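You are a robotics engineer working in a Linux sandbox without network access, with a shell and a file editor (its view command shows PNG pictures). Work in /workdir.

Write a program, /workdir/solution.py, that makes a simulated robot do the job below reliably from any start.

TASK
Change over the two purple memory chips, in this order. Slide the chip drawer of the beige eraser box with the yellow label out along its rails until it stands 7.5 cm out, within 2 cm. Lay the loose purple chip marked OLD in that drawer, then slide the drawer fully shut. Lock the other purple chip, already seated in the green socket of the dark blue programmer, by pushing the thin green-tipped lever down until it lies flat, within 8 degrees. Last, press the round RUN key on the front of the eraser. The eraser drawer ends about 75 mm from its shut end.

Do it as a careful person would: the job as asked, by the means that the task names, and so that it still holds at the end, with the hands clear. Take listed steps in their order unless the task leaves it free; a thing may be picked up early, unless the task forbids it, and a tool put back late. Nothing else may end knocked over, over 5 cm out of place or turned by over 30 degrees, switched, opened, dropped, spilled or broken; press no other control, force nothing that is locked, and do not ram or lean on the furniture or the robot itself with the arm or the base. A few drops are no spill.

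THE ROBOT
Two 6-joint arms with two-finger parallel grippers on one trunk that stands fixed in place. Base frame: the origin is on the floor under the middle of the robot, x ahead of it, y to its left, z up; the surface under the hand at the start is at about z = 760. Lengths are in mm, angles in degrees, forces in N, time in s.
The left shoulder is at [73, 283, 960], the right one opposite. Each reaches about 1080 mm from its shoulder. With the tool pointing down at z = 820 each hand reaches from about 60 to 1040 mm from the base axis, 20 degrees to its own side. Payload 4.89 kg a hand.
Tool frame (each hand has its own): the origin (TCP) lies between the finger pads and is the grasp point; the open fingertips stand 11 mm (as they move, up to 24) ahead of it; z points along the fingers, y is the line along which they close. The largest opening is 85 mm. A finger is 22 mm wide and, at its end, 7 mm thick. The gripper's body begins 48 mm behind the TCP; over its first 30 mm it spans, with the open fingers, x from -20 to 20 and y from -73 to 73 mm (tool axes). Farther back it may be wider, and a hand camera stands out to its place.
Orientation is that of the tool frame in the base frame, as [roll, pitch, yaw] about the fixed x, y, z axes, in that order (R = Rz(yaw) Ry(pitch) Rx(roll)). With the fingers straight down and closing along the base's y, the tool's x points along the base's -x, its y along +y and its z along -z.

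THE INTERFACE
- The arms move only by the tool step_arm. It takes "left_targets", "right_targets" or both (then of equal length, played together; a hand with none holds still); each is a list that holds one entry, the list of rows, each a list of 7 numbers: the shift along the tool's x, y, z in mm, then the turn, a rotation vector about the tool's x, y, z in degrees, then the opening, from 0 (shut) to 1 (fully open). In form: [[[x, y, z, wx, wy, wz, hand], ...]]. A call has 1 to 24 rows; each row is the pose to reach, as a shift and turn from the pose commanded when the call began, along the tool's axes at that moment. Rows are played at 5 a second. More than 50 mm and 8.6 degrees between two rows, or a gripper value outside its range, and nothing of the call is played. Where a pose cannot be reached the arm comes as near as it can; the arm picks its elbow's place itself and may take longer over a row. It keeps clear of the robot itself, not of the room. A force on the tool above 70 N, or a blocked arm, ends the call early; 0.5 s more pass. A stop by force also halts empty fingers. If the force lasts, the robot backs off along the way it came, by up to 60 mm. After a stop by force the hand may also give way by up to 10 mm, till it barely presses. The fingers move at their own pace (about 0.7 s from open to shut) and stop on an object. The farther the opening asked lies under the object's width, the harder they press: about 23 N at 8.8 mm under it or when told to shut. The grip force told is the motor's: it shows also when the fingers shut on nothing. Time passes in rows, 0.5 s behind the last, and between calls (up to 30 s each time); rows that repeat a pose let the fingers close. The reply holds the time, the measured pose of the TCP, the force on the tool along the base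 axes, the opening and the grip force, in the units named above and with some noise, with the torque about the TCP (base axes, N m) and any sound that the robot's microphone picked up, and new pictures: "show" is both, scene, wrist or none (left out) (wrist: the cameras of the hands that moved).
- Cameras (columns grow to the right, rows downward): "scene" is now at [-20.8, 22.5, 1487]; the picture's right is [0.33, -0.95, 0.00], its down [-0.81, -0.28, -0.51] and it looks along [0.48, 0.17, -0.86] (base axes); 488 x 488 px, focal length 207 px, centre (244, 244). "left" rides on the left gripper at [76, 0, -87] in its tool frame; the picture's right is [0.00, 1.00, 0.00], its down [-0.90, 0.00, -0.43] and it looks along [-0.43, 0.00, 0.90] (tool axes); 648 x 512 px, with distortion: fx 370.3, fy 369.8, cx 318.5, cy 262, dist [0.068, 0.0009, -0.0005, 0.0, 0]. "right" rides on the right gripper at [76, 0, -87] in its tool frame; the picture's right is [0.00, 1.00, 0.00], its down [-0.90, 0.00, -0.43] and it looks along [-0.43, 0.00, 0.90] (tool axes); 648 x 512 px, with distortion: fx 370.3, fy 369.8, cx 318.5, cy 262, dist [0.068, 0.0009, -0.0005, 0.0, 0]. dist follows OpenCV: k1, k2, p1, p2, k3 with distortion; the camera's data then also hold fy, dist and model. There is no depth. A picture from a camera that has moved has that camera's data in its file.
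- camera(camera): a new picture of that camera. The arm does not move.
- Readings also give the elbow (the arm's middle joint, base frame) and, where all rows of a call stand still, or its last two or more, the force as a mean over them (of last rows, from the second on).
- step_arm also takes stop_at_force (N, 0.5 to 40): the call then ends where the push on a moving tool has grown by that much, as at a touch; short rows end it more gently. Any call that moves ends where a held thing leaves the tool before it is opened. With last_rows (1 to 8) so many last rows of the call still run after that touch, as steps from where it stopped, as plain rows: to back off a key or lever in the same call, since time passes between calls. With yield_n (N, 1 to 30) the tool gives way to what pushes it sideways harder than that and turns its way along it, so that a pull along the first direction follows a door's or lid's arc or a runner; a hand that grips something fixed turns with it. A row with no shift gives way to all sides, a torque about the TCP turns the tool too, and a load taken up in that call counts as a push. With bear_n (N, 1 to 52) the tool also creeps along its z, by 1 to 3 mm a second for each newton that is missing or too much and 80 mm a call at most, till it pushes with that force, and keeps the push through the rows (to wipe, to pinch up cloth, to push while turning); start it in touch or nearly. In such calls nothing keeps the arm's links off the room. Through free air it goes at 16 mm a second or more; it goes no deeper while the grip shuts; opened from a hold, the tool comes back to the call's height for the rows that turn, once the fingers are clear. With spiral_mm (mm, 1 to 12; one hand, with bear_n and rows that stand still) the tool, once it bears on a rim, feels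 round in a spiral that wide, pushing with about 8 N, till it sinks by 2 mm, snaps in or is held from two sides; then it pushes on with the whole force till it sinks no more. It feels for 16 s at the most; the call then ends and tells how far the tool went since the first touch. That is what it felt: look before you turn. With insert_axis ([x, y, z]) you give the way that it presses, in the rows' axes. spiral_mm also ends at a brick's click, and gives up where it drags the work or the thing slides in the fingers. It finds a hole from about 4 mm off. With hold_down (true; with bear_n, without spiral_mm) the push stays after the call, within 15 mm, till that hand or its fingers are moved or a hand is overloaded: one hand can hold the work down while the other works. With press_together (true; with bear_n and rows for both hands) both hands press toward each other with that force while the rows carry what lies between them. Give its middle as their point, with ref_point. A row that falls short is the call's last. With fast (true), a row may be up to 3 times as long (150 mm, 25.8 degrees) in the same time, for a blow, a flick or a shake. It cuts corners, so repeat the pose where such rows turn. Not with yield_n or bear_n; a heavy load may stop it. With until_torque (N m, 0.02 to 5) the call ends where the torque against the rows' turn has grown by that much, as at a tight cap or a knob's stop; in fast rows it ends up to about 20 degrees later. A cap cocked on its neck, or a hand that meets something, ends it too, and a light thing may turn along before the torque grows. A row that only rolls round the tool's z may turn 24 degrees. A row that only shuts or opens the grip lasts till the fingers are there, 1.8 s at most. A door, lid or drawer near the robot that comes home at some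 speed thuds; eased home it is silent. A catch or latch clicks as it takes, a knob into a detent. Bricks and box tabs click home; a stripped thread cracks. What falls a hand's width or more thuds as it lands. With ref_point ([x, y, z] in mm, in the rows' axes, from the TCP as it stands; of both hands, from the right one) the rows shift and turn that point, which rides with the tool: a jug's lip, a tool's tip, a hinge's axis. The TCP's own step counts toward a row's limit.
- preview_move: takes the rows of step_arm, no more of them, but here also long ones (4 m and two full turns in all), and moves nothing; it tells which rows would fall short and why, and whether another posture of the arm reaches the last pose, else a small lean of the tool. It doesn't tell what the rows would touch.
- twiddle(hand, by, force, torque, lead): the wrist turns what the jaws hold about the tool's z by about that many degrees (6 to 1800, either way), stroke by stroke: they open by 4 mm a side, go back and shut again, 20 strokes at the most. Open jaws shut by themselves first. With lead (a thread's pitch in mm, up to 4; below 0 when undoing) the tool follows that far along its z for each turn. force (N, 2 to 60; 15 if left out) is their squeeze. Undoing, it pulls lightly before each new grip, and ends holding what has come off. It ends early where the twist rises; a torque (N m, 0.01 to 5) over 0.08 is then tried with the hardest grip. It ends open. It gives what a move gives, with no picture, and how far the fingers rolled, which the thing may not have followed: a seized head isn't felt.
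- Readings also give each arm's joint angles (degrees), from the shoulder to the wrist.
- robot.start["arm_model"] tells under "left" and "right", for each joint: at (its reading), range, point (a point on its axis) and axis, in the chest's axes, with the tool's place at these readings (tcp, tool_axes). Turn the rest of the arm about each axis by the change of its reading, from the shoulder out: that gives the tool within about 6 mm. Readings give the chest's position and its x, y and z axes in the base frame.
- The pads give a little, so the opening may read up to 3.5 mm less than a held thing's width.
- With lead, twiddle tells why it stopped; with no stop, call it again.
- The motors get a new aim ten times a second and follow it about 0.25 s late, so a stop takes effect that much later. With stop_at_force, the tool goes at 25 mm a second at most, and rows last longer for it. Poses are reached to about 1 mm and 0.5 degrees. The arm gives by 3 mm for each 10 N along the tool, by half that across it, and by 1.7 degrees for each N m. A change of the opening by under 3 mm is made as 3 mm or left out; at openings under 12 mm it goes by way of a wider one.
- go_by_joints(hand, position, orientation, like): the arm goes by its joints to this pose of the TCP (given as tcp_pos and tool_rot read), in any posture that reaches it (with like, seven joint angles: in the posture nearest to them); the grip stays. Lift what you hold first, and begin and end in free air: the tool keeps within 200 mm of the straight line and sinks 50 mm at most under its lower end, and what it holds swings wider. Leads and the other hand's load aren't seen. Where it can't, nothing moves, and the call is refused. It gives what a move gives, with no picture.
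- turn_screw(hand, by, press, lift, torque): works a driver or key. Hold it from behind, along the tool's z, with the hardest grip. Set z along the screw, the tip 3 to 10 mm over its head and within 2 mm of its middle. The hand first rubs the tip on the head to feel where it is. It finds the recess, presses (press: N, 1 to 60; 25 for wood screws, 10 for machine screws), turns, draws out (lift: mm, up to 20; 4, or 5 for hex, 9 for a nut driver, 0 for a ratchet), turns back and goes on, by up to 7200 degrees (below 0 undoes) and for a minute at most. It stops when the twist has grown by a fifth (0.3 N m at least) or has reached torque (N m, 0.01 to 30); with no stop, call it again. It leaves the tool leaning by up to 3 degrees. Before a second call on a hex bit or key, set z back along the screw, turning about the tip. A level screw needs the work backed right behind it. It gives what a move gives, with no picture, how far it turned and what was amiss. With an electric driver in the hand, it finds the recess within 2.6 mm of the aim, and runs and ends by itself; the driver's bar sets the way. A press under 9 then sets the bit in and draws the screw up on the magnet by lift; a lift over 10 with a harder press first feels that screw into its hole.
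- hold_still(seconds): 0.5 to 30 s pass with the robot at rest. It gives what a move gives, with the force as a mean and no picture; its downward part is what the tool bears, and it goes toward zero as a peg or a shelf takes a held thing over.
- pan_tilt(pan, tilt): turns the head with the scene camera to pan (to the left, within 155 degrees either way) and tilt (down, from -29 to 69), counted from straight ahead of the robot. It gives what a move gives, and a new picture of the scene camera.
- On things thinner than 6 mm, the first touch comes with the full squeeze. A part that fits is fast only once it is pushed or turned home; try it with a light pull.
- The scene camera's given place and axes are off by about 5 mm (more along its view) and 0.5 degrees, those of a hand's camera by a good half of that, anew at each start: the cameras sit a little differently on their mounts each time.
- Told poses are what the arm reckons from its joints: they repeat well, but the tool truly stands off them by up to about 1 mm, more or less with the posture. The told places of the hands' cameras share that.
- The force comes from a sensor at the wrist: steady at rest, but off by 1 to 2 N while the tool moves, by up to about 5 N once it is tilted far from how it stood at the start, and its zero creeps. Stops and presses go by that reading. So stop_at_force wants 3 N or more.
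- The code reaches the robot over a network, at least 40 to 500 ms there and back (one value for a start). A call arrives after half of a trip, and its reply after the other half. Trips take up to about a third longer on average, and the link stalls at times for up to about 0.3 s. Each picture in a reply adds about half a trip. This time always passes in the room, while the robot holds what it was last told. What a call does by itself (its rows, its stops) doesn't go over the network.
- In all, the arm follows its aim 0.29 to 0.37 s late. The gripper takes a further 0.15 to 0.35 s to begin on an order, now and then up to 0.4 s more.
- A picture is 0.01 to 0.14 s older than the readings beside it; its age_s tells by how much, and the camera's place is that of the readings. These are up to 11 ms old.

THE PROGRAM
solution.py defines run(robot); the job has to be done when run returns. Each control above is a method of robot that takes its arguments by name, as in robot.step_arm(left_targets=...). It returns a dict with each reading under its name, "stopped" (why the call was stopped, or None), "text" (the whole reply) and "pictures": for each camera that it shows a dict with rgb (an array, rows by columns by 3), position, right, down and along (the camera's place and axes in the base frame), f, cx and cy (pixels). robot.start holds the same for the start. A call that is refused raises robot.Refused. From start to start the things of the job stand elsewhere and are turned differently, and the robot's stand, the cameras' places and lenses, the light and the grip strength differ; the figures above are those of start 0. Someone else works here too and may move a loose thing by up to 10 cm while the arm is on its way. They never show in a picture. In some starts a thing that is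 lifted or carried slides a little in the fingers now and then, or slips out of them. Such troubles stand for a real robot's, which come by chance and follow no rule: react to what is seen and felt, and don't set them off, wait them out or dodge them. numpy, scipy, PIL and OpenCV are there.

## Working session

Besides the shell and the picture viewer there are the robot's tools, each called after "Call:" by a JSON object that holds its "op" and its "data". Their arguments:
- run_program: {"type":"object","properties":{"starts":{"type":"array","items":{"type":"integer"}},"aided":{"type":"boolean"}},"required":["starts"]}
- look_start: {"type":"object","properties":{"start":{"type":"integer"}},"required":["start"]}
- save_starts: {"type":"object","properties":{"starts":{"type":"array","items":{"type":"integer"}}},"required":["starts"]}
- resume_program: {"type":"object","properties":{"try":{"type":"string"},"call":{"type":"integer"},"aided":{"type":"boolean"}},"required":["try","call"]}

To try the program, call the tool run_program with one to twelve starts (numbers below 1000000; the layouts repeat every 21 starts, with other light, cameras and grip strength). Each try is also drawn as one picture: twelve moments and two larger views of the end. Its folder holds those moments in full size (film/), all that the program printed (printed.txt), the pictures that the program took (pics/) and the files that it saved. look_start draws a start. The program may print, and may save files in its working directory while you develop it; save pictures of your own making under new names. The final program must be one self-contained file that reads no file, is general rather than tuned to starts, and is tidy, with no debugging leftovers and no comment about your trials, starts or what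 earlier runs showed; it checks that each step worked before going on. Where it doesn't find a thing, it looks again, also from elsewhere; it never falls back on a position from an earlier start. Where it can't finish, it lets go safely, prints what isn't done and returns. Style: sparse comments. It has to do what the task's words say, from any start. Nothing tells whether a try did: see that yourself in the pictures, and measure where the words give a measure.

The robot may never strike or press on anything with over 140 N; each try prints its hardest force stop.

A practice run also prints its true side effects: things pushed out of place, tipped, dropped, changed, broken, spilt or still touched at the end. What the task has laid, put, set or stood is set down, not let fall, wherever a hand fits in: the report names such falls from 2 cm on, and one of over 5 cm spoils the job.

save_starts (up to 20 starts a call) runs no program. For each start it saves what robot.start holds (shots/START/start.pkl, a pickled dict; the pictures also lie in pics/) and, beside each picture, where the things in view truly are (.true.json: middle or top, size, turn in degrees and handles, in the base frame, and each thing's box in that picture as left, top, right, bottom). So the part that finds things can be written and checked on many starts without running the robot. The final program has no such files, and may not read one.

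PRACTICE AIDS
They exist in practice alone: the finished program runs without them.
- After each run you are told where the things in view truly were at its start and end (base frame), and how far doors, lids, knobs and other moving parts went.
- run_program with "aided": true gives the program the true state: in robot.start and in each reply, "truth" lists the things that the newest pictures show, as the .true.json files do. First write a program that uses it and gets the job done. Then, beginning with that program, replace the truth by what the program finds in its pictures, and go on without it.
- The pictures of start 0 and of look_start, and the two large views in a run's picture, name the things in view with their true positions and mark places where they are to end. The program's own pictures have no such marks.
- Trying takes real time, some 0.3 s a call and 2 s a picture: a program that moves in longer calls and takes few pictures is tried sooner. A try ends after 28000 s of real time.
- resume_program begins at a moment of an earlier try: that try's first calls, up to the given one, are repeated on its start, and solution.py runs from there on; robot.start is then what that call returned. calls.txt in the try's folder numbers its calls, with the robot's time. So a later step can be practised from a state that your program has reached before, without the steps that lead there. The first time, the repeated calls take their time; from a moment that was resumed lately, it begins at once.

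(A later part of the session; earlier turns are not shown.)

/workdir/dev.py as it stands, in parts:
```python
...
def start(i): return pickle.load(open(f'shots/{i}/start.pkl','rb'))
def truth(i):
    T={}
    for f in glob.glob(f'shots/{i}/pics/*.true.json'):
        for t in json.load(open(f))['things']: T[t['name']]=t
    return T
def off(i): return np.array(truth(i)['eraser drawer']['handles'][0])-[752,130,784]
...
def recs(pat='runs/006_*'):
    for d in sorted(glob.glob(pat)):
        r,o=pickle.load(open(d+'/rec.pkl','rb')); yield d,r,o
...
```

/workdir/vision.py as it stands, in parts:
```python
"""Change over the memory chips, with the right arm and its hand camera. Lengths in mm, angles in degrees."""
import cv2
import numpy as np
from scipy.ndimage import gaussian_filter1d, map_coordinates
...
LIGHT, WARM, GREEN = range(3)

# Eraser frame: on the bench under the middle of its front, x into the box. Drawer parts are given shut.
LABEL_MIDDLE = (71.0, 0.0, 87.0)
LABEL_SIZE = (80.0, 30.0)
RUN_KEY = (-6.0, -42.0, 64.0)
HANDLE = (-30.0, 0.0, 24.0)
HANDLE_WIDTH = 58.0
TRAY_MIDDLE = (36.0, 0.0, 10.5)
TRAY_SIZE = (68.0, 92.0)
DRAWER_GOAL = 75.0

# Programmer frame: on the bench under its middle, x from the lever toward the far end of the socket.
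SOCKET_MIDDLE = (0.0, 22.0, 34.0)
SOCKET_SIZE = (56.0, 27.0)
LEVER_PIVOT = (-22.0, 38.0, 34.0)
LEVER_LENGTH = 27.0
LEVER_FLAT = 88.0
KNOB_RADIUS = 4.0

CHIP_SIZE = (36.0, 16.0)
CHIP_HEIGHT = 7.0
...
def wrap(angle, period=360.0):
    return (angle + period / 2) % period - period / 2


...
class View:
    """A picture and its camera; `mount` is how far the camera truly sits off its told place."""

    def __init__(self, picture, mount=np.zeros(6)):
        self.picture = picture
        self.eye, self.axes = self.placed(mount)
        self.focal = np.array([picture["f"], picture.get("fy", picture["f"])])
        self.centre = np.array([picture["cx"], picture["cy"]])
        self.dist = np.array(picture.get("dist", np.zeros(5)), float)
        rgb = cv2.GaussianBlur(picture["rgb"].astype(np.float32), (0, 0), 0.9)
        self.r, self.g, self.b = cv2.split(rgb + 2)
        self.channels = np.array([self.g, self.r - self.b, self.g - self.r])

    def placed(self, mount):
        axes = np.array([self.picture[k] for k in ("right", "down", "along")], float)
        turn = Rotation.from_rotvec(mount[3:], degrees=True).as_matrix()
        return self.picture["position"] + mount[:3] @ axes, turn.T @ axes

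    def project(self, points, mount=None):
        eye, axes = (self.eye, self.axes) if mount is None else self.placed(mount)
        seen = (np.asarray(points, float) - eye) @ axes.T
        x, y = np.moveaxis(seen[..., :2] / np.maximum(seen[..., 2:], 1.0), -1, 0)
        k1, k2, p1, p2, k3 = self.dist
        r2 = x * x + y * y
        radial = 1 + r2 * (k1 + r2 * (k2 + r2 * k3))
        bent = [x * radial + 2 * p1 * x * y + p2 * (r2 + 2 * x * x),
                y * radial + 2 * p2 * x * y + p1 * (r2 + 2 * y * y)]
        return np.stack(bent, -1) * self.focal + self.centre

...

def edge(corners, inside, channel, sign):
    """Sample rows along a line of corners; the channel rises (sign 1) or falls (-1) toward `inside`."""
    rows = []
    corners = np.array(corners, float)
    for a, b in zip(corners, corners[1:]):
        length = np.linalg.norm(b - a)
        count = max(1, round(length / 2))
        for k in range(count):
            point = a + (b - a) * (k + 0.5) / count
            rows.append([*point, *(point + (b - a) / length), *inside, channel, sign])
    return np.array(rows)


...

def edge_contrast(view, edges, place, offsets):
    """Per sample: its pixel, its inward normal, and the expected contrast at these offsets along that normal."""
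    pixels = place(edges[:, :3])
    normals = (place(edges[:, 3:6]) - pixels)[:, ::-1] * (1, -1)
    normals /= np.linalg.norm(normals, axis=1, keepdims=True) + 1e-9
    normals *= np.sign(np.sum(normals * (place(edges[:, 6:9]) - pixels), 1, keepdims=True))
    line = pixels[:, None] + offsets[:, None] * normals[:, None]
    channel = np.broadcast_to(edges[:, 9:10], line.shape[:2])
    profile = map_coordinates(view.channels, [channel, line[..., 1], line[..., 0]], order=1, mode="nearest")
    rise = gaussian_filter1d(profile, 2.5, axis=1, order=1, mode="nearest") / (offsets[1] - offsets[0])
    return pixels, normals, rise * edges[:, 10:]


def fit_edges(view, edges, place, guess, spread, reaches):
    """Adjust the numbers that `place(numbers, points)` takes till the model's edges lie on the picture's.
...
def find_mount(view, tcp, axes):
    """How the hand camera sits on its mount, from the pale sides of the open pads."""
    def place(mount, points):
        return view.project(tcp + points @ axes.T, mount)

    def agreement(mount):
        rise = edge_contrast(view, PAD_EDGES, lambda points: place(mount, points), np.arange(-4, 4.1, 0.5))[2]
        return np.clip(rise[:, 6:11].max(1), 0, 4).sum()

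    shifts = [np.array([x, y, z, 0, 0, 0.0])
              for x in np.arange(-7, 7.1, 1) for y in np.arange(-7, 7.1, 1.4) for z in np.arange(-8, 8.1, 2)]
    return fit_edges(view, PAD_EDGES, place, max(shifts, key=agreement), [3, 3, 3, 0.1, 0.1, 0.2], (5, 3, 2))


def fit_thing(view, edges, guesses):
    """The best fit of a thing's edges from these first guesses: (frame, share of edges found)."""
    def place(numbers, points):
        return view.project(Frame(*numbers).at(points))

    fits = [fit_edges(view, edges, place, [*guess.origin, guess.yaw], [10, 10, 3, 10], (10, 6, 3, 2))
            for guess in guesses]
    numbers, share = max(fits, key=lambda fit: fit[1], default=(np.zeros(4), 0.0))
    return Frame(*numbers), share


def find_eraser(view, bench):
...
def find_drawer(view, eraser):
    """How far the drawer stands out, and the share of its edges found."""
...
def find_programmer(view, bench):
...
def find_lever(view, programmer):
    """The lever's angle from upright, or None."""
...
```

```bash
cd /workdir && python3 - <<'E'
from dev import *
for i in range(21):
    s=start(i); T=truth(i); o=off(i); c=T['used memory chip']
    print(i,o[:2],'chip',np.array(c['centre'])[:2],'rel',(np.array(c['centre'])-o)[:2],'axis',round((c['yaw']+90+40)%180-40),'L',np.round(s['left_tcp_pos']),'R',np.round(s['right_tcp_pos']),s['right_tool_rot'],s['chest position'])
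print(start(0).keys())
E
cat runs/006_start3/log.txt | cut -c1-200 | head -60
```

```text
0 [0. 0.] chip [360. -76.] rel [360. -76.] axis 24 L [ 459.  322. 1099.] R [ 544. -137. 1072.] [-180.0, 0.1, 180.0] [-0.0, 0.1, 960.0]
1 [100. -50.] chip [ 500. -148.] rel [400. -98.] axis 35 L [ 476.  297. 1039.] R [ 642. -174. 1075.] [180.0, 0.0, -180.0] [0.0, 0.0, 960.1]
2 [ 100. -100.] chip [ 661. -101.] rel [561.  -1.] axis 59 L [ 496.  262. 1102.] R [ 630. -313. 1101.] [180.0, 0.0, -179.9] [0.1, -0.0, 960.0]
3 [  50. -150.] chip [622.  37.] rel [572. 187.] axis 78 L [ 450.  151. 1091.] R [ 630. -352. 1085.] [180.0, -0.1, -180.0] [-0.0, -0.1, 960.1]
4 [100. -50.] chip [ 483. -144.] rel [383. -94.] axis 136 L [ 523.  203. 1072.] R [ 532. -176. 1126.] [180.0, 0.0, -180.0] [-0.1, 0.0, 960.1]
5 [ 100. -150.] chip [ 606. -271.] rel [ 506. -121.] axis 59 L [ 512.  229. 1063.] R [ 633. -294. 1034.] [-180.0, 0.0, 180.0] [0.0, 0.1, 959.9]
6 [ 100. -100.] chip [ 539. -148.] rel [439. -48.] axis -16 L [ 536.  258. 1114.] R [ 636. -325. 1050.] [-179.9, -0.1, -180.0] [0.1, -0.1, 960.1]
7 [ 50. -50.] chip [ 552. -156.] rel [ 502. -106.] axis 60 L [ 503.  247. 1059.] R [ 604. -245. 1089.] [180.0, 0.0, 180.0] [-0.1, -0.1, 959.8]
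8 [ 100. -100.] chip [ 561. -189.] rel [461. -89.] axis 130 L [ 533.  275. 1036.] R [ 604. -315. 1096.] [-180.0, 0.0, 179.9] [-0.1, 0.0, 959.9]
9 [ 100. -100.] chip [446.  18.] rel [346. 118.] axis 34 L [ 566.  221. 1047.] R [ 642. -211. 1037.] [-180.0, 0.0, 179.9] [0.0, 0.0, 959.9]
10 [ 100. -100.] chip [626.  68.] rel [526. 168.] axis 113 L [ 503.  248. 1077.] R [ 603. -275. 1126.] [-179.9, 0.0, 179.9] [0.0, -0.0, 960.0]
11 [100. -50.] chip [541.  62.] rel [441. 112.] axis 67 L [ 485.  282. 1077.] R [ 549. -114. 1120.] [-180.0, 0.0, 179.9] [0.0, -0.1, 960.1]
12 [  50. -150.] chip [ 590. -193.] rel [540. -43.] axis 18 L [ 440.  177. 1076.] R [ 520. -209. 1070.] [179.9, 0.0, 180.0] [0.0, -0.1, 959.9]
13 [ 100. -100.] chip [626. -66.] rel [526.  34.] axis -20 L [ 500.  255. 1039.] R [ 521. -207. 1129.] [-180.0, 0.1, 179.9] [-0.1, -0.1, 959.8]
14 [ 50. -50.] chip [ 493. -188.] rel [ 443. -138.] axis 23 L [ 482.  286. 1046.] R [ 561. -257. 1092.] [180.0, 0.1, -180.0] [-0.1, -0.0, 960.0]
15 [ 100. -150.] chip [666. -93.] rel [566.  57.] axis 135 L [ 521.  206. 1083.] R [ 673. -363. 1090.] [-179.8, 0.1, -180.0] [0.0, -0.1, 960.0]
16 [ 100. -100.] chip [613.  65.] rel [513. 165.] axis 31 L [ 487.  278. 1065.] R [ 526. -193. 1122.] [179.9, 0.1, 179.9] [-0.2, 0.2, 960.0]
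17 [ 150. -100.] chip [613. -79.] rel [463.  21.] axis 58 L [ 498.  257. 1096.] R [ 682. -271. 1053.] [180.0, 0.0, -180.0] [-0.3, -0.1, 960.2]
18 [ 50. -50.] chip [564. -19.] rel [514.  31.] axis 87 L [ 465.  312. 1100.] R [ 546. -125. 1092.] [179.9, 0.1, 179.9] [0.2, -0.0, 959.9]
19 [ 50. -50.] chip [501. 130.] rel [451. 180.] axis 12 L [ 459.  322. 1102.] R [ 547. -124. 1033.] [-180.0, 0.0, 180.0] [-0.0, 0.2, 959.9]
20 [0. 0.] chip [579. -87.] rel [579. -87.] axis 13 L [ 425.  210. 1076.] R [ 554.  -86. 1067.] [179.9, 0.0, -180.0] [0.0, -0.1, 960.0]
dict_keys(['stopped', 'text', 'time_s', 'left_tcp_pos', 'left_tool_rot', 'left_wrist_force', 'left_ft_torque', 'left_width', 'left_grip_force', 'left_joint angles', 'left_elbow', 'right_tcp_pos', 'right_tool_rot', 'right_wrist_force', 'right_ft_torque', 'right_width', 'right_grip_force', 'right_joint angles', 'right_elbow', 'chest position', 'chest axes', 'head pan, tilt', 'pictures', 'arm_model'])
move [ 630.2 -351.9 1000. ] -> [630.0, -351.9, 1000.5] [-179.9, 14.8, -155.2] F [0.5, 0.7, 0.3] w 85.3 0.0 stop None t 2.1
LOOK S [622.0, 37.0, 763.0] -12.0 0
move [ 496. -130.  973.] -> [494.5, -130.5, 972.8] [-179.9, 0.3, -179.5] F [0.4, 0.3, -0.2] w 85.3 0.0 stop None t 5.2
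LOOK C [622.0, 37.0, 763.0] -12.0 0
move [ 675. -100.  865.] -> [675.7, -100.6, 864.3] [179.7, 14.9, 179.7] F [-0.8, 0.4, -0.5] w 85.3 0.1 stop None t 8.2
LOOK P [622.0, 37.0, 763.0] -12.0 0
move [795. -30. 910.] -> [794.4, -29.7, 909.9] [-180.0, 27.0, -179.8] F [-0.6, 0.5, -0.8] w 85.3 0.1 stop None t 10.6
LOOK E30 [622.0, 37.0, 763.0] -12.0 0
move [790. -20. 830.] -> [790.4, -20.2, 831.0] [-179.7, 29.9, 179.9] F [-0.3, 0.4, -0.9] w 76.4 0.0 stop None t 12.5
move [806. -20. 792.] -> [805.7, -19.6, 791.4] [179.7, 30.1, -179.9] F [-0.5, 0.3, -1.0] w 76.4 0.1 stop None t 14.8
move [805.7 -19.6 791.4] -> [805.7, -20.0, 791.9] [179.8, 30.2, -179.9] F [-0.4, -1.7, 0.1] w 57.5 34.2 stop None t 17.4
move [761. -20. 792.] -> [761.5, -19.5, 792.2] [179.7, 29.9, 179.9] F [0.3, 1.6, -1.3] w 57.5 34.7 stop None t 20.3
move [761.5 -19.5 792.2] -> [761.5, -19.5, 792.2] [179.7, 29.9, 179.9] F [0.1, 0.8, -0.9] w 76.7 0.1 stop None t 22.6
move [750. -20. 830.] -> [749.6, -19.9, 828.9] [-179.7, 29.9, 179.7] F [-0.9, 0.6, -1.5] w 76.7 0.1 stop None t 23.8
move [795. -30. 910.] -> [795.3, -29.8, 910.9] [-179.9, 26.9, -179.9] F [-0.5, 0.6, -1.0] w 85.3 0.0 stop None t 25.9
LOOK E75 [622.0, 37.0, 763.0] -12.0 0
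move [ 610. -100.  900.] -> [610.3, -100.5, 898.8] [179.9, 15.5, -179.8] F [0.1, 0.3, -0.2] w 85.3 0.1 stop None t 28.2
move [ 496. -130.  973.] -> [496.6, -130.2, 973.8] [180.0, -0.4, -179.9] F [0.7, 0.3, 0.1] w 85.3 0.0 stop None t 30.6
LOOK C [622.0, 37.0, 763.0] -12.0 0
move [560.4 -98.  876.5] -> [560.5, -97.7, 876.8] [179.9, 20.2, -102.3] F [0.1, 0.3, 0.4] w 85.3 0.0 stop None t 34.1
move [620.3  29.2 856.5] -> [619.7, 29.5, 855.5] [-179.9, 19.7, -101.9] F [0.2, 0.2, 0.4] w 60.5 0.0 stop None t 36.4
LOOK N [622.0, 37.0, 763.0] -12.0 0
move [621.6  35.1 811.5] -> [622.1, 34.9, 811.8] [-180.0, 20.2, -101.8] F [0.6, 0.2, 0.6] w 34.3 0.0 stop None t 38.6
LOOK G [622.0, 37.0, 763.0] -12.0 0
move [621.6  35.1 788. ] -> [621.9, 35.0, 788.0] [-180.0, 20.2, -102.3] F [-0.1, 1.1, 1.1] w 34.3 0.1 stop None t 41.2
move [621.9  35.  788. ] -> [621.9, 35.1, 788.1] [-179.9, 19.7, -102.2] F [-0.2, 0.8, 0.7] w 15.1 34.9 stop None t 43.8
move [621.9  35.1 856.1] -> [621.8, 34.8, 856.6] [-179.9, 19.7, -102.2] F [0.4, 0.4, -0.2] w 15.1 34.3 stop None t 45.9
LOOK H [623.0, 37.0, 833.0] -13.0 1
move [560.4 -98.  856.5] -> [560.2, -98.5, 855.7] [179.8, 20.4, -102.0] F [0.3, 0.5, 0.2] w 15.1 34.7 stop None t 47.9
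move [642.1 -30.  856.5] -> [641.7, -29.5, 856.0] [-179.8, 20.3, -179.8] F [-0.5, 0.7, -0.9] w 14.0 34.6 stop None t 51.0
move [822.1 -20.  856.5] -> [822.9, -21.0, 855.9] [-180.0, 19.9, -180.0] F [-0.7, 0.4, -0.5] w 14.0 34.7 stop None t 53.6
LOOK H2 [825.0, -21.0, 830.0] -90.0 1
move [822.1 -20.  806.5] -> [821.6, -19.9, 806.6] [-180.0, 19.9, -180.0] F [0.0, 0.4, 0.1] w 14.0 34.7 stop None t 55.3
move [822.1 -20.  790.5] -> [821.9, -20.3, 800.8] [-180.0, 19.9, -180.0] F [-0.5, 0.9, 0.1] w 14.0 34.7 stop stopped in row 7 (right hand): the force on the tool changed by as much as was asked; the c
move [821.9 -20.3 800.8] -> [821.9, -20.3, 800.8] [-180.0, 19.9, -180.0] F [-0.2, 0.7, -0.4] w 29.7 0.0 stop None t 59.9
move [822.1 -20.  866.5] -> [821.9, -19.7, 866.4] [179.9, 19.9, -180.0] F [-0.5, 0.7, -0.6] w 29.7 0.0 stop None t 61.5
move [795. -30. 910.] -> [794.7, -29.8, 910.0] [-179.7, 27.1, -179.8] F [0.3, 0.5, -1.5] w 85.3 0.1 stop None t 63.4
LOOK E75c [824.0, -20.0, 774.0] -90.0 0
move [750. -20. 830.] -> [749.7, -19.1, 829.8] [179.8, 30.1, 179.8] F [-0.3, 0.6, -0.8] w 75.9 0.1 stop None t 65.3
move [761. -20. 792.] -> [761.3, -20.3, 791.8] [179.9, 30.0, 179.8] F [-0.6, 0.5, -0.5] w 75.9 0.1 stop None t 67.4
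move [761.3 -20.3 791.8] -> [761.2, -20.0, 792.1] [179.8, 30.1, 179.9] F [-0.6, 2.4, 0.0] w 57.5 34.1 stop None t 70.1
move [830. -20. 792.] -> [830.1, -20.2, 792.0] [179.9, 30.0, -180.0] F [0.0, 4.1, -0.9] w 57.5 34.8 stop None t 74.0
move [837. -20. 792.] -> [835.7, -19.9, 792.0] [-179.9, 29.9, 179.9] F [-8.0, 1.5, 1.0] w 57.5 35.2 stop None t 76.5
move [835.7 -19.9 792. ] -> [835.8, -19.9, 792.0] [-179.9, 29.8, 180.0] F [-0.5, 0.8, -0.9] w 76.7 0.1 stop None t 79.4
move [815. -20. 830.] -> [816.4, -20.0, 829.1] [-179.9, 29.9, 180.0] F [0.1, 0.3, -1.0] w 76.7 0.0 stop None t 80.9
move [795. -30. 910.] -> [794.6, -30.4, 910.8] [-179.7, 27.1, -179.9] F [0.4, 1.0, -1.2] w 85.3 0.0 stop None t 82.9
LOOK E0 [899.0, -20.0, 774.0] -90.0 0
move [650. -72. 860.] -> [650.1, -71.8, 859.4] [180.0, 0.1, 179.9] F [0.7, -0.1, 0.1] w 0.0 27.9 stop None t 85.7
move [650.9 -72.  840.6] -> [650.4, -71.6, 841.2] [180.0, 0.1, 179.9] F [0.0, 0.1, 0.4] w 0.0 28.5 stop None t 89.2
move [645.6 -72.  831.7] -> [646.2, -72.2, 831.2] [180.0, 0.1, 179.9] F [0.1, 0.1, 0.9] w 0.0 28.2 stop None t 91.9
move [644.  -72.  821.6] -> [644.1, -72.0, 822.1] [180.0, -0.4, -179.6] F [0.1, 0.0, 0.7] w 0.0 27.9 stop None t 94.4
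move [650. -72. 860.] -> [649.1, -72.2, 859.3] [-180.0, 0.1, 179.9] F [0.0, 0.3, -0.5] w 0.0 28.4 stop None t 95.8
move [ 675. -100.  865.] -> [675.6, -99.6, 865.1] [179.6, 15.2, -180.0] F [-0.5, 0.7, -0.5] w 84.8 0.0 stop None t 97.6
LOOK P88 [899.0, -20.0, 774.0] -90.0 0
```

View /workdir/start0/pics/000_scene.png

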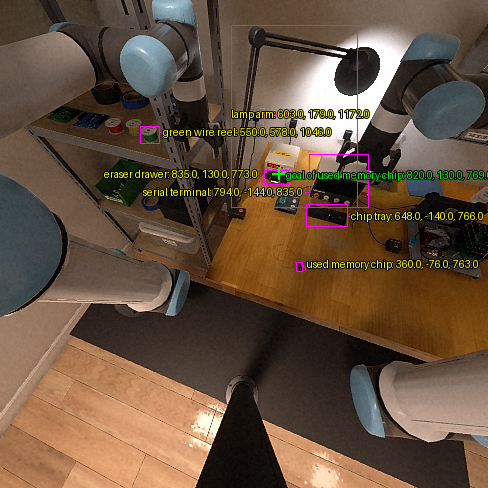

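```bash
cd /workdir && grep -h LOOK runs/006_start{26,34,8,10,15,20,1}/log.txt | awk '{print $2,$3,$4,$5,$6,$7}' | uniq -f1 | head -60; python3 - <<'E'
import re
s=open('vision.py').read()
a=s.index('# Eraser frame'); b=s.index('CHIP_SIZE =')
s=s[:a]+'''# Eraser frame: on the bench under the middle of its front, x into the box. Drawer parts are given shut.
LABEL_MIDDLE = (73.2, -0.5, 86.0)
LABEL_SIZE = (79.2, 30.8)
RUN_KEY = (-5.0, -42.0, 64.0)
HANDLE = (-29.0, 0.0, 24.0)
HANDLE_WIDTH = 58.0
TRAY_MIDDLE = (39.0, 0.0, 10.5)
TRAY_SIZE = (68.0, 92.0)
DRAWER_GOAL = 75.0

# Programmer frame: on the bench under its middle, x from the lever toward the far end of the socket.
SOCKET_MIDDLE = (0.0, 22.0, 34.0)
SOCKET_SIZE = (56.0, 27.0)
LEVER_PIVOT = (-22.0, 38.0, 34.0)
LEVER_LENGTH = 27.0
LEVER_FLAT = 88.0
KNOB_RADIUS = 4.0

'''+s[b:]
a=s.index('def edge(corners'); b=s.index('def edge_contrast')
s=s[:a]+'''def edge(corners, inside, channel, sign, spacing=2.0):
    """Samples along a line of corners, across which the channel rises (sign 1) or falls (-1) toward `inside`."""
    rows = []
    corners = np.array(corners, float)
    for a, b in zip(corners, corners[1:]):
        length = np.linalg.norm(b - a)
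        count = max(1, round(length / spacing))
        for k in range(count):
            point = a + (b - a) * (k + 0.5) / count
            rows.append([*point, *(point + (b - a) / length), *inside, channel, sign])
    return np.array(rows)


def oblong(middle, a, b, channel, sign):
    return edge(middle + np.array([(1, 1), (1, -1), (-1, -1), (-1, 1), (1, 1)]) @ [a, b], middle, channel, sign)


def disc(middle, a, b, channel, sign):
    turns = np.linspace(0, 2 * np.pi, 17)
    return edge(middle + np.c_[np.cos(turns), np.sin(turns)] @ [a, b], middle, channel, sign)


PAD_EDGES = np.vstack([
    part for s in (1, -1) for part in (
        edge([(11, s * 44.0, -24), (11, s * 44.0, 7)], (11, s * 47, -8), LIGHT, 1),
        edge([(11, s * 49.1, -24), (11, s * 49.1, -2)], (11, s * 47, -8), LIGHT, 1),
        edge([(11, s * 44.7, -25.9), (11, s * 48.8, -25.9)], (11, s * 47, -8), LIGHT, 1, 0.4),
        edge([(11, s * 44.0, 8.0), (11, s * 49.0, 8.0)], (11, s * 47, -8), WARM, -1, 0.5),
        edge([(9, s * 41.1, 8.0), (-9, s * 41.1, 8.0)], (0, s * 41.1, -8), WARM, -1))])

ERASER_EDGES = np.vstack([
    oblong(LABEL_MIDDLE, (0, LABEL_SIZE[0] / 2, 0), (LABEL_SIZE[1] / 2, 0, 0), WARM, 1),
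    oblong((-1.0, 24.7, 65.6), (0, 30.8, 0), (0, 0, 10.9), LIGHT, -1),  # display
    disc((-1.4, -18.2, 65.7), (0, 4.0, 0), (0, 0, 4.0), LIGHT, -1),  # pilot lamp
    edge([(0.7, -46, 36.9), (0.7, 46, 36.9)], (0, 0, 60), LIGHT, 1)])  # top of the drawer's slot

DRAWER_EDGES = np.vstack([
    part for s in (1, -1) for part in (
        edge([(-3.2, s * 33, 3.7), (-3.2, s * 56, 3.7)], (-3, 0, 22), LIGHT, -1),
        edge([(-3.2, s * 58.2, 7), (-3.2, s * 58.2, 37)], (-3, 0, 22), LIGHT, -1),
        edge([(-31.9, 0, 24.6), (-31.9, s * 17, 24.6)], (-10, 0, 24), WARM, -1))])

PROGRAMMER_EDGES = np.vstack([
    disc((-22.0, -28.3, 30.6), (8.2, 0, 0), (0, 8.2, 0), LIGHT, 1),  # keys
    disc((9.9, -28.3, 30.6), (8.2, 0, 0), (0, 8.2, 0), LIGHT, 1),
    edge([(-26, 34.7, 37.4), (27.8, 34.7, 37.4), (27.8, 8.5, 37.4), (-26, 8.5, 37.4)], SOCKET_MIDDLE, GREEN, 1),
    edge([(-25.3, 10, 27.3), (-25.3, 34, 27.3)], SOCKET_MIDDLE, GREEN, 1),
    edge([(41.0, -42, 27), (41.0, 5, 27)], (0, 0, 27), WARM, -1),  # case
    edge([(-43.1, -42, 0), (-43.1, 30, 0)], (0, 0, 27), WARM, -1)])


'''+s[b:]
# translation-only mount
s=s.replace('mount=np.zeros(6)','mount=np.zeros(3)')
s=s.replace('''        self.picture = picture
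        self.eye, self.axes = self.placed(mount)
''','''        self.picture = picture
        self.axes = np.array([picture[k] for k in ("right", "down", "along")], float)
        self.eye = picture["position"] + mount @ self.axes
''')
a=s.index('    def placed'); b=s.index('        x, y = np.moveaxis')
s=s[:a]+'''    def project(self, points):
        seen = (np.asarray(points, float) - self.eye) @ self.axes.T
'''+s[b:]
s=s.replace('view.project(tcp + points @ axes.T, mount)','view.project(tcp + points @ axes.T - mount @ view.axes)')
a=s.index('    shifts = ['); b=s.index('def fit_thing')
s=s[:a]+'''    shifts = itertools.product(np.arange(-9, 9.1, 1), np.arange(-9, 9.1, 1), np.arange(-12, 12.1, 2))
    return fit_edges(view, PAD_EDGES, place, max(map(np.array, shifts), key=agreement), 3.0, (5, 3, 2))


'''+s[b:]
s=s.replace('import cv2\n','import itertools\n\nimport cv2\n')
open('vision.py','w').write(s)
E
cat > ev.py <<'E'
from dev import recs,grid,up,start
import vision as V, numpy as np, time, sys, cv2, pickle
np.set_printoptions(precision=1,suppress=True,linewidth=200)
MB=pickle.load(open('bundle.pkl','rb'))[1]; out=[]
for i,(d,r,o) in enumerate(recs()):
    D={}
    for x in r: D.setdefault(x[0],x)
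    t=time.time(); ms=[]
    print(d[9:],MB[i][:3],end=' ')
    for tag in ['S','C','P','E30']:
        x=D[tag]; m,sh=V.find_mount(V.View(x[1]),x[3],x[4]); ms.append(m); print(tag,m-MB[i][:3],'%.2f'%sh,end=' ')
    print('%.1fs'%((time.time()-t)/4)); m=np.median(ms[:3],0); out.append(m)
    for tag in ['S','E30','E75','E75c','E0']:
        x=D[tag]; v=V.View(x[1],m); T={t['name']:t for t in x[2]}
        f,sh=V.find_eraser(v,760); ou,s2=V.find_drawer(v,f) if sh>.3 else (0,0)
        print('  ',tag,f.origin-o-[811,130,760],'%.1f %.2f'%(f.yaw,sh),'out %.1f %.2f'%(ou-T['eraser drawer']['now'],s2),end=';')
    print()
    for tag in ['C','P','P88']:
        x=D[tag]; v=V.View(x[1],m); T={t['name']:t for t in x[2]}
        f,sh=V.find_programmer(v,760)
        print('  ',tag,f.origin-o-[645,40,760],'%.1f %.2f'%(V.wrap(f.yaw),sh),'lever',V.find_lever(v,f),T['socket lever']['now'],end=';')
    print()
pickle.dump(out,open('mounts.pkl','wb'))
E
python3 ev.py
```

```text
S [606.0, -271.0, 763.0] 149.0 0
H [606.0, -271.0, 832.0] 149.0 1
H2 [875.0, -21.0, 832.0] 90.0 1
E75c [874.0, -20.0, 774.0] 91.0 0
E0 [948.0, -19.0, 774.0] 90.0 0
S [626.0, -66.0, 763.0] 70.0 0
G [622.0, -9.0, 763.0] 78.0 0
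H [622.0, -9.0, 832.0] 78.0 1
H2 [874.0, 31.0, 832.0] 90.0 2
E75c [874.0, 29.0, 774.0] 90.0 0
E0 [950.0, 29.0, 774.0] 90.0 0
S [561.0, -189.0, 763.0] -140.0 0
H [562.0, -188.0, 831.0] -141.0 1
H2 [874.0, 30.0, 831.0] 89.0 1
E75c [875.0, 30.0, 774.0] 89.0 0
E0 [951.0, 30.0, 774.0] 89.0 0
S [626.0, 68.0, 763.0] -157.0 0
G [698.0, 49.0, 763.0] -164.0 0
H [697.0, 49.0, 832.0] -163.0 1
H2 [872.0, 31.0, 831.0] 91.0 1
E75c [874.0, 31.0, 774.0] 91.0 0
E0 [950.0, 30.0, 774.0] 91.0 0
S [666.0, -93.0, 763.0] 45.0 0
H [666.0, -93.0, 832.0] 45.0 1
H2 [873.0, -20.0, 829.0] -90.0 2
E75c [873.0, -19.0, 774.0] -90.0 0
E0 [950.0, -20.0, 774.0] -90.0 0
S [579.0, -87.0, 763.0] 103.0 0
H [579.0, -88.0, 831.0] 103.0 0
H2 [774.0, 130.0, 831.0] 89.0 0
E75c [774.0, 130.0, 774.0] 90.0 0
E0 [848.0, 130.0, 774.0] 90.0 0
S [500.0, -148.0, 763.0] 125.0 0
H [500.0, -148.0, 831.0] 125.0 0
H2 [874.0, 80.0, 831.0] 91.0 0
E75c [874.0, 80.0, 774.0] 90.0 0
E0 [950.0, 80.0, 774.0] 90.0 0
start1 [0.9 1.7 2.3] S [-0.6  0.3 -0.1] 0.82 C [-0.2  0.4  0. ] 0.97 P [-0.3  0.3 -0. ] 1.00 E30 [-0.3 -0.2  0.2] 0.98 1.6s
   S [-3.2 -1.1 -0.3] 0.4 1.00 out -0.6 0.66;   E30 [ 0.   0.  -0.2] 0.3 1.00 out 0.1 0.94;   E75 [-0.3  0.2 -0.2] 0.2 1.00 out 0.0 0.97;   E75c [-0.4  0.4 -0.3] 0.2 1.00 out 0.2 0.93;   E0 [ 2.1  0.2 -0. ] 0.4 1.00 out -1.3 0.90;
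   C [ 2.6  0.7 -3.8] 0.2 1.00 lever None 50.0;   P [-0.5  0.   0.5] 0.3 1.00 lever 49.5 50.0;   P88 [-0.4  0.1  0.7] 0.3 1.00 lever 89.5 88.0;
start10 [-1.1  1.4  3.5] S [ 0.2 -0.4  0.2] 0.75 C [-0.2 -0.2  0.3] 0.96 P [ 0.1 -0.   0.6] 0.99 E30 [ 0.1 -0.2  0.2] 0.89 1.6s
   S [-1.9 -2.2  2.6] -0.2 1.00 out -0.6 0.59;   E30 [ 0.5 -0.5  0.5] 0.0 1.00 out -0.2 0.97;   E75 [0.5 0.7 0.7] -0.4 1.00 out -0.3 0.91;   E75c [0.3 0.7 0.6] -0.3 1.00 out -0.3 0.91;   E0 [0.7 0.5 0.6] -0.2 1.00 out 0.2 0.83;
   C [ 2.9  0.6 -0.9] 0.2 1.00 lever 51.5 50.0;   P [ 0.3 -0.4  0.5] 0.1 1.00 lever 48.5 50.0;   P88 [ 0.5 -0.   0.8] 0.1 1.00 lever 90.5 88.0;
start15 [-1.2  0.8 -1.6] S [ 0.3 -0.7  0.5] 0.97 C [ 0.3 -0.6  0.3] 0.96 P [ 0.1 -0.5  0.4] 1.00 E30 [ 0.1 -0.3  0.2] 0.91 1.5s
   S [-1.6 -5.1  3.9] 0.3 0.48 out -28.0 0.61;   E30 [ 0.6 -0.4  0.9] 0.0 1.00 out -0.1 0.94;   E75 [ 0.5 -0.1  0.9] -0.1 1.00 out -0.5 0.96;   E75c [ 0.6 -0.4  1.2] -0.1 1.00 out -0.5 0.96;   E0 [2.1 0.1 1.1] -0.5 1.00 out -0.2 0.74;
   C [ 3.5 -0.3 -0.5] -0.1 1.00 lever None 50.0;   P [0.7 0.1 0.7] -0.0 1.00 lever 49.0 50.0;   P88 [1.  0.1 0.6] -0.2 1.00 lever 90.5 88.0;
start20 [ 0.5 -1.5  7.3] S [0.2 0.2 0.1] 0.83 C [ 0.1  0.3 -0.4] 0.92 P [ 0.3  0.7 -0.2] 0.98 E30 [-0.   0.2 -0.5] 0.83 1.5s
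   S [-0.9 -1.2 -1. ] -0.2 1.00 out 0.2 0.87;   E30 [ 0.   0.5 -0.7] -0.2 1.00 out -0.0 0.90;   E75 [-0.6  0.1 -0.7] -0.2 1.00 out 0.1 0.90;   E75c [-0.5  0.3 -0.7] -0.3 1.00 out 0.0 0.93;   E0 [-0.2  0.4 -0.8] -0.1 1.00 out 0.1 0.83;
   C [ 1.8  0.1 -3.5] -0.3 1.00 lever 50.5 50.0;   P [-0.9  0.2 -0.3] 0.0 1.00 lever 47.5 50.0;   P88 [-0.9  0.6 -0.3] 0.0 1.00 lever 87.5 87.6;
start26 [ 1.8 -2.6  4.5] S [ 0.4 -0.3  0.2] 0.80 C [ 0.4 -0.  -0.1] 0.96 P [ 0.5 -0.2 -0.1] 0.91 E30 [ 0.4  0.1 -0.1] 0.91 1.5s
   S [-0.6 -2.9  0.3] -0.1 1.00 out -0.2 0.36;   E30 [-0.3 -0.5 -0.9] -0.0 1.00 out -0.1 0.90;   E75 [-0.6 -0.2 -0.9] -0.2 1.00 out -0.2 0.91;   E75c [-0.3 -0.2 -0.8] -0.2 1.00 out 0.1 0.96;   E0 [ 0.7  0.7 -0.9] -0.5 1.00 out 0.2 0.83;
   C [ 2.2 -0.8 -2.8] 0.0 1.00 lever 51.5 50.0;   P [-0.4 -0.3 -0.5] 0.0 1.00 lever 48.0 50.0;   P88 [-0.4 -0.2 -0.4] -0.1 0.99 lever 89.0 87.6;
start3 [-2.7 -0.8  5.6] S [ 0.4  1.  -0.3] 0.96 C [ 0.3  0.3 -0.5] 0.87 P [ 0.1  0.6 -0.2] 0.98 E30 [ 0.2  0.4 -0.3] 0.89 1.6s
   S [-0.3 -1.2 -3.3] -0.2 0.58 out 25.6 0.40;   E30 [-0.3 -0.4 -1.2] -0.0 1.00 out 0.2 0.93;   E75 [-0.5 -0.1 -1.4] -0.2 1.00 out 0.2 0.89;   E75c [-0.4  0.1 -1.4] -0.2 1.00 out 0.2 0.91;   E0 [ 1.   0.  -1.2] -0.2 1.00 out 0.2 0.74;
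   C [ 1.4 -0.7 -3.9] -0.0 1.00 lever 51.5 50.0;   P [-1.2 -0.1  0. ] -0.1 0.99 lever 47.0 50.0;   P88 [-1.  -0.2 -0.4] 0.1 0.99 lever 87.0 86.8;
start34 [-0.2 -0.8  3.1] S [-0.3  0.7  0.1] 0.70 C [-0.4  0.6  0. ] 0.87 P [-0.1  0.6 -0.2] 0.94 E30 [-0.3  0.2  0.3] 0.83 1.6s
   S [-2.7 -1.  -2.7] 0.5 1.00 out -0.1 0.90;   E30 [ 0.  -0.9 -0.2] 0.4 1.00 out 0.2 0.96;   E75 [-0.1 -0.6 -0.2] 0.2 1.00 out 0.2 0.99;   E75c [ 0.  -0.4 -0.7] 0.2 1.00 out 0.1 0.99;   E0 [ 0.2 -0.4 -0.8] 0.3 1.00 out -0.9 1.00;
   C [ 2.   0.2 -3.9] 0.5 1.00 lever None 50.0;   P [-0.6 -0.8  0.4] 0.4 0.99 lever 46.5 50.0;   P88 [-0.6 -0.7  0.2] 0.5 0.98 lever 88.5 88.0;
start8 [ 0.8  0.9 -4.4] S [ 0.4  0.  -0.2] 0.85 C [ 0.3 -0.   0. ] 0.98 P [ 0.5 -0.1 -0.1] 0.99 E30 [ 0.4 -0.1  0.2] 0.89 1.5s
   S [-0.2 -2.8  1.1] -0.3 0.87 out 26.0 0.43;   E30 [-0.  -0.3  0.4] -0.2 1.00 out 0.1 0.94;   E75 [-0.3 -0.   0.2] -0.2 1.00 out -0.2 0.94;   E75c [-0.4 -0.1  0.1] -0.3 1.00 out -0.4 0.97;   E0 [-0.2  0.1  0.3] -0.3 1.00 out 0.1 0.83;
   C [ 1.8 -0.7 -1.4] -0.4 1.00 lever 52.0 50.0;   P [-0.3  0.   0.4] -0.1 1.00 lever 47.5 50.0;   P88 [-0.5 -0.3  0.4] -0.2 0.99 lever 90.0 88.0;
```

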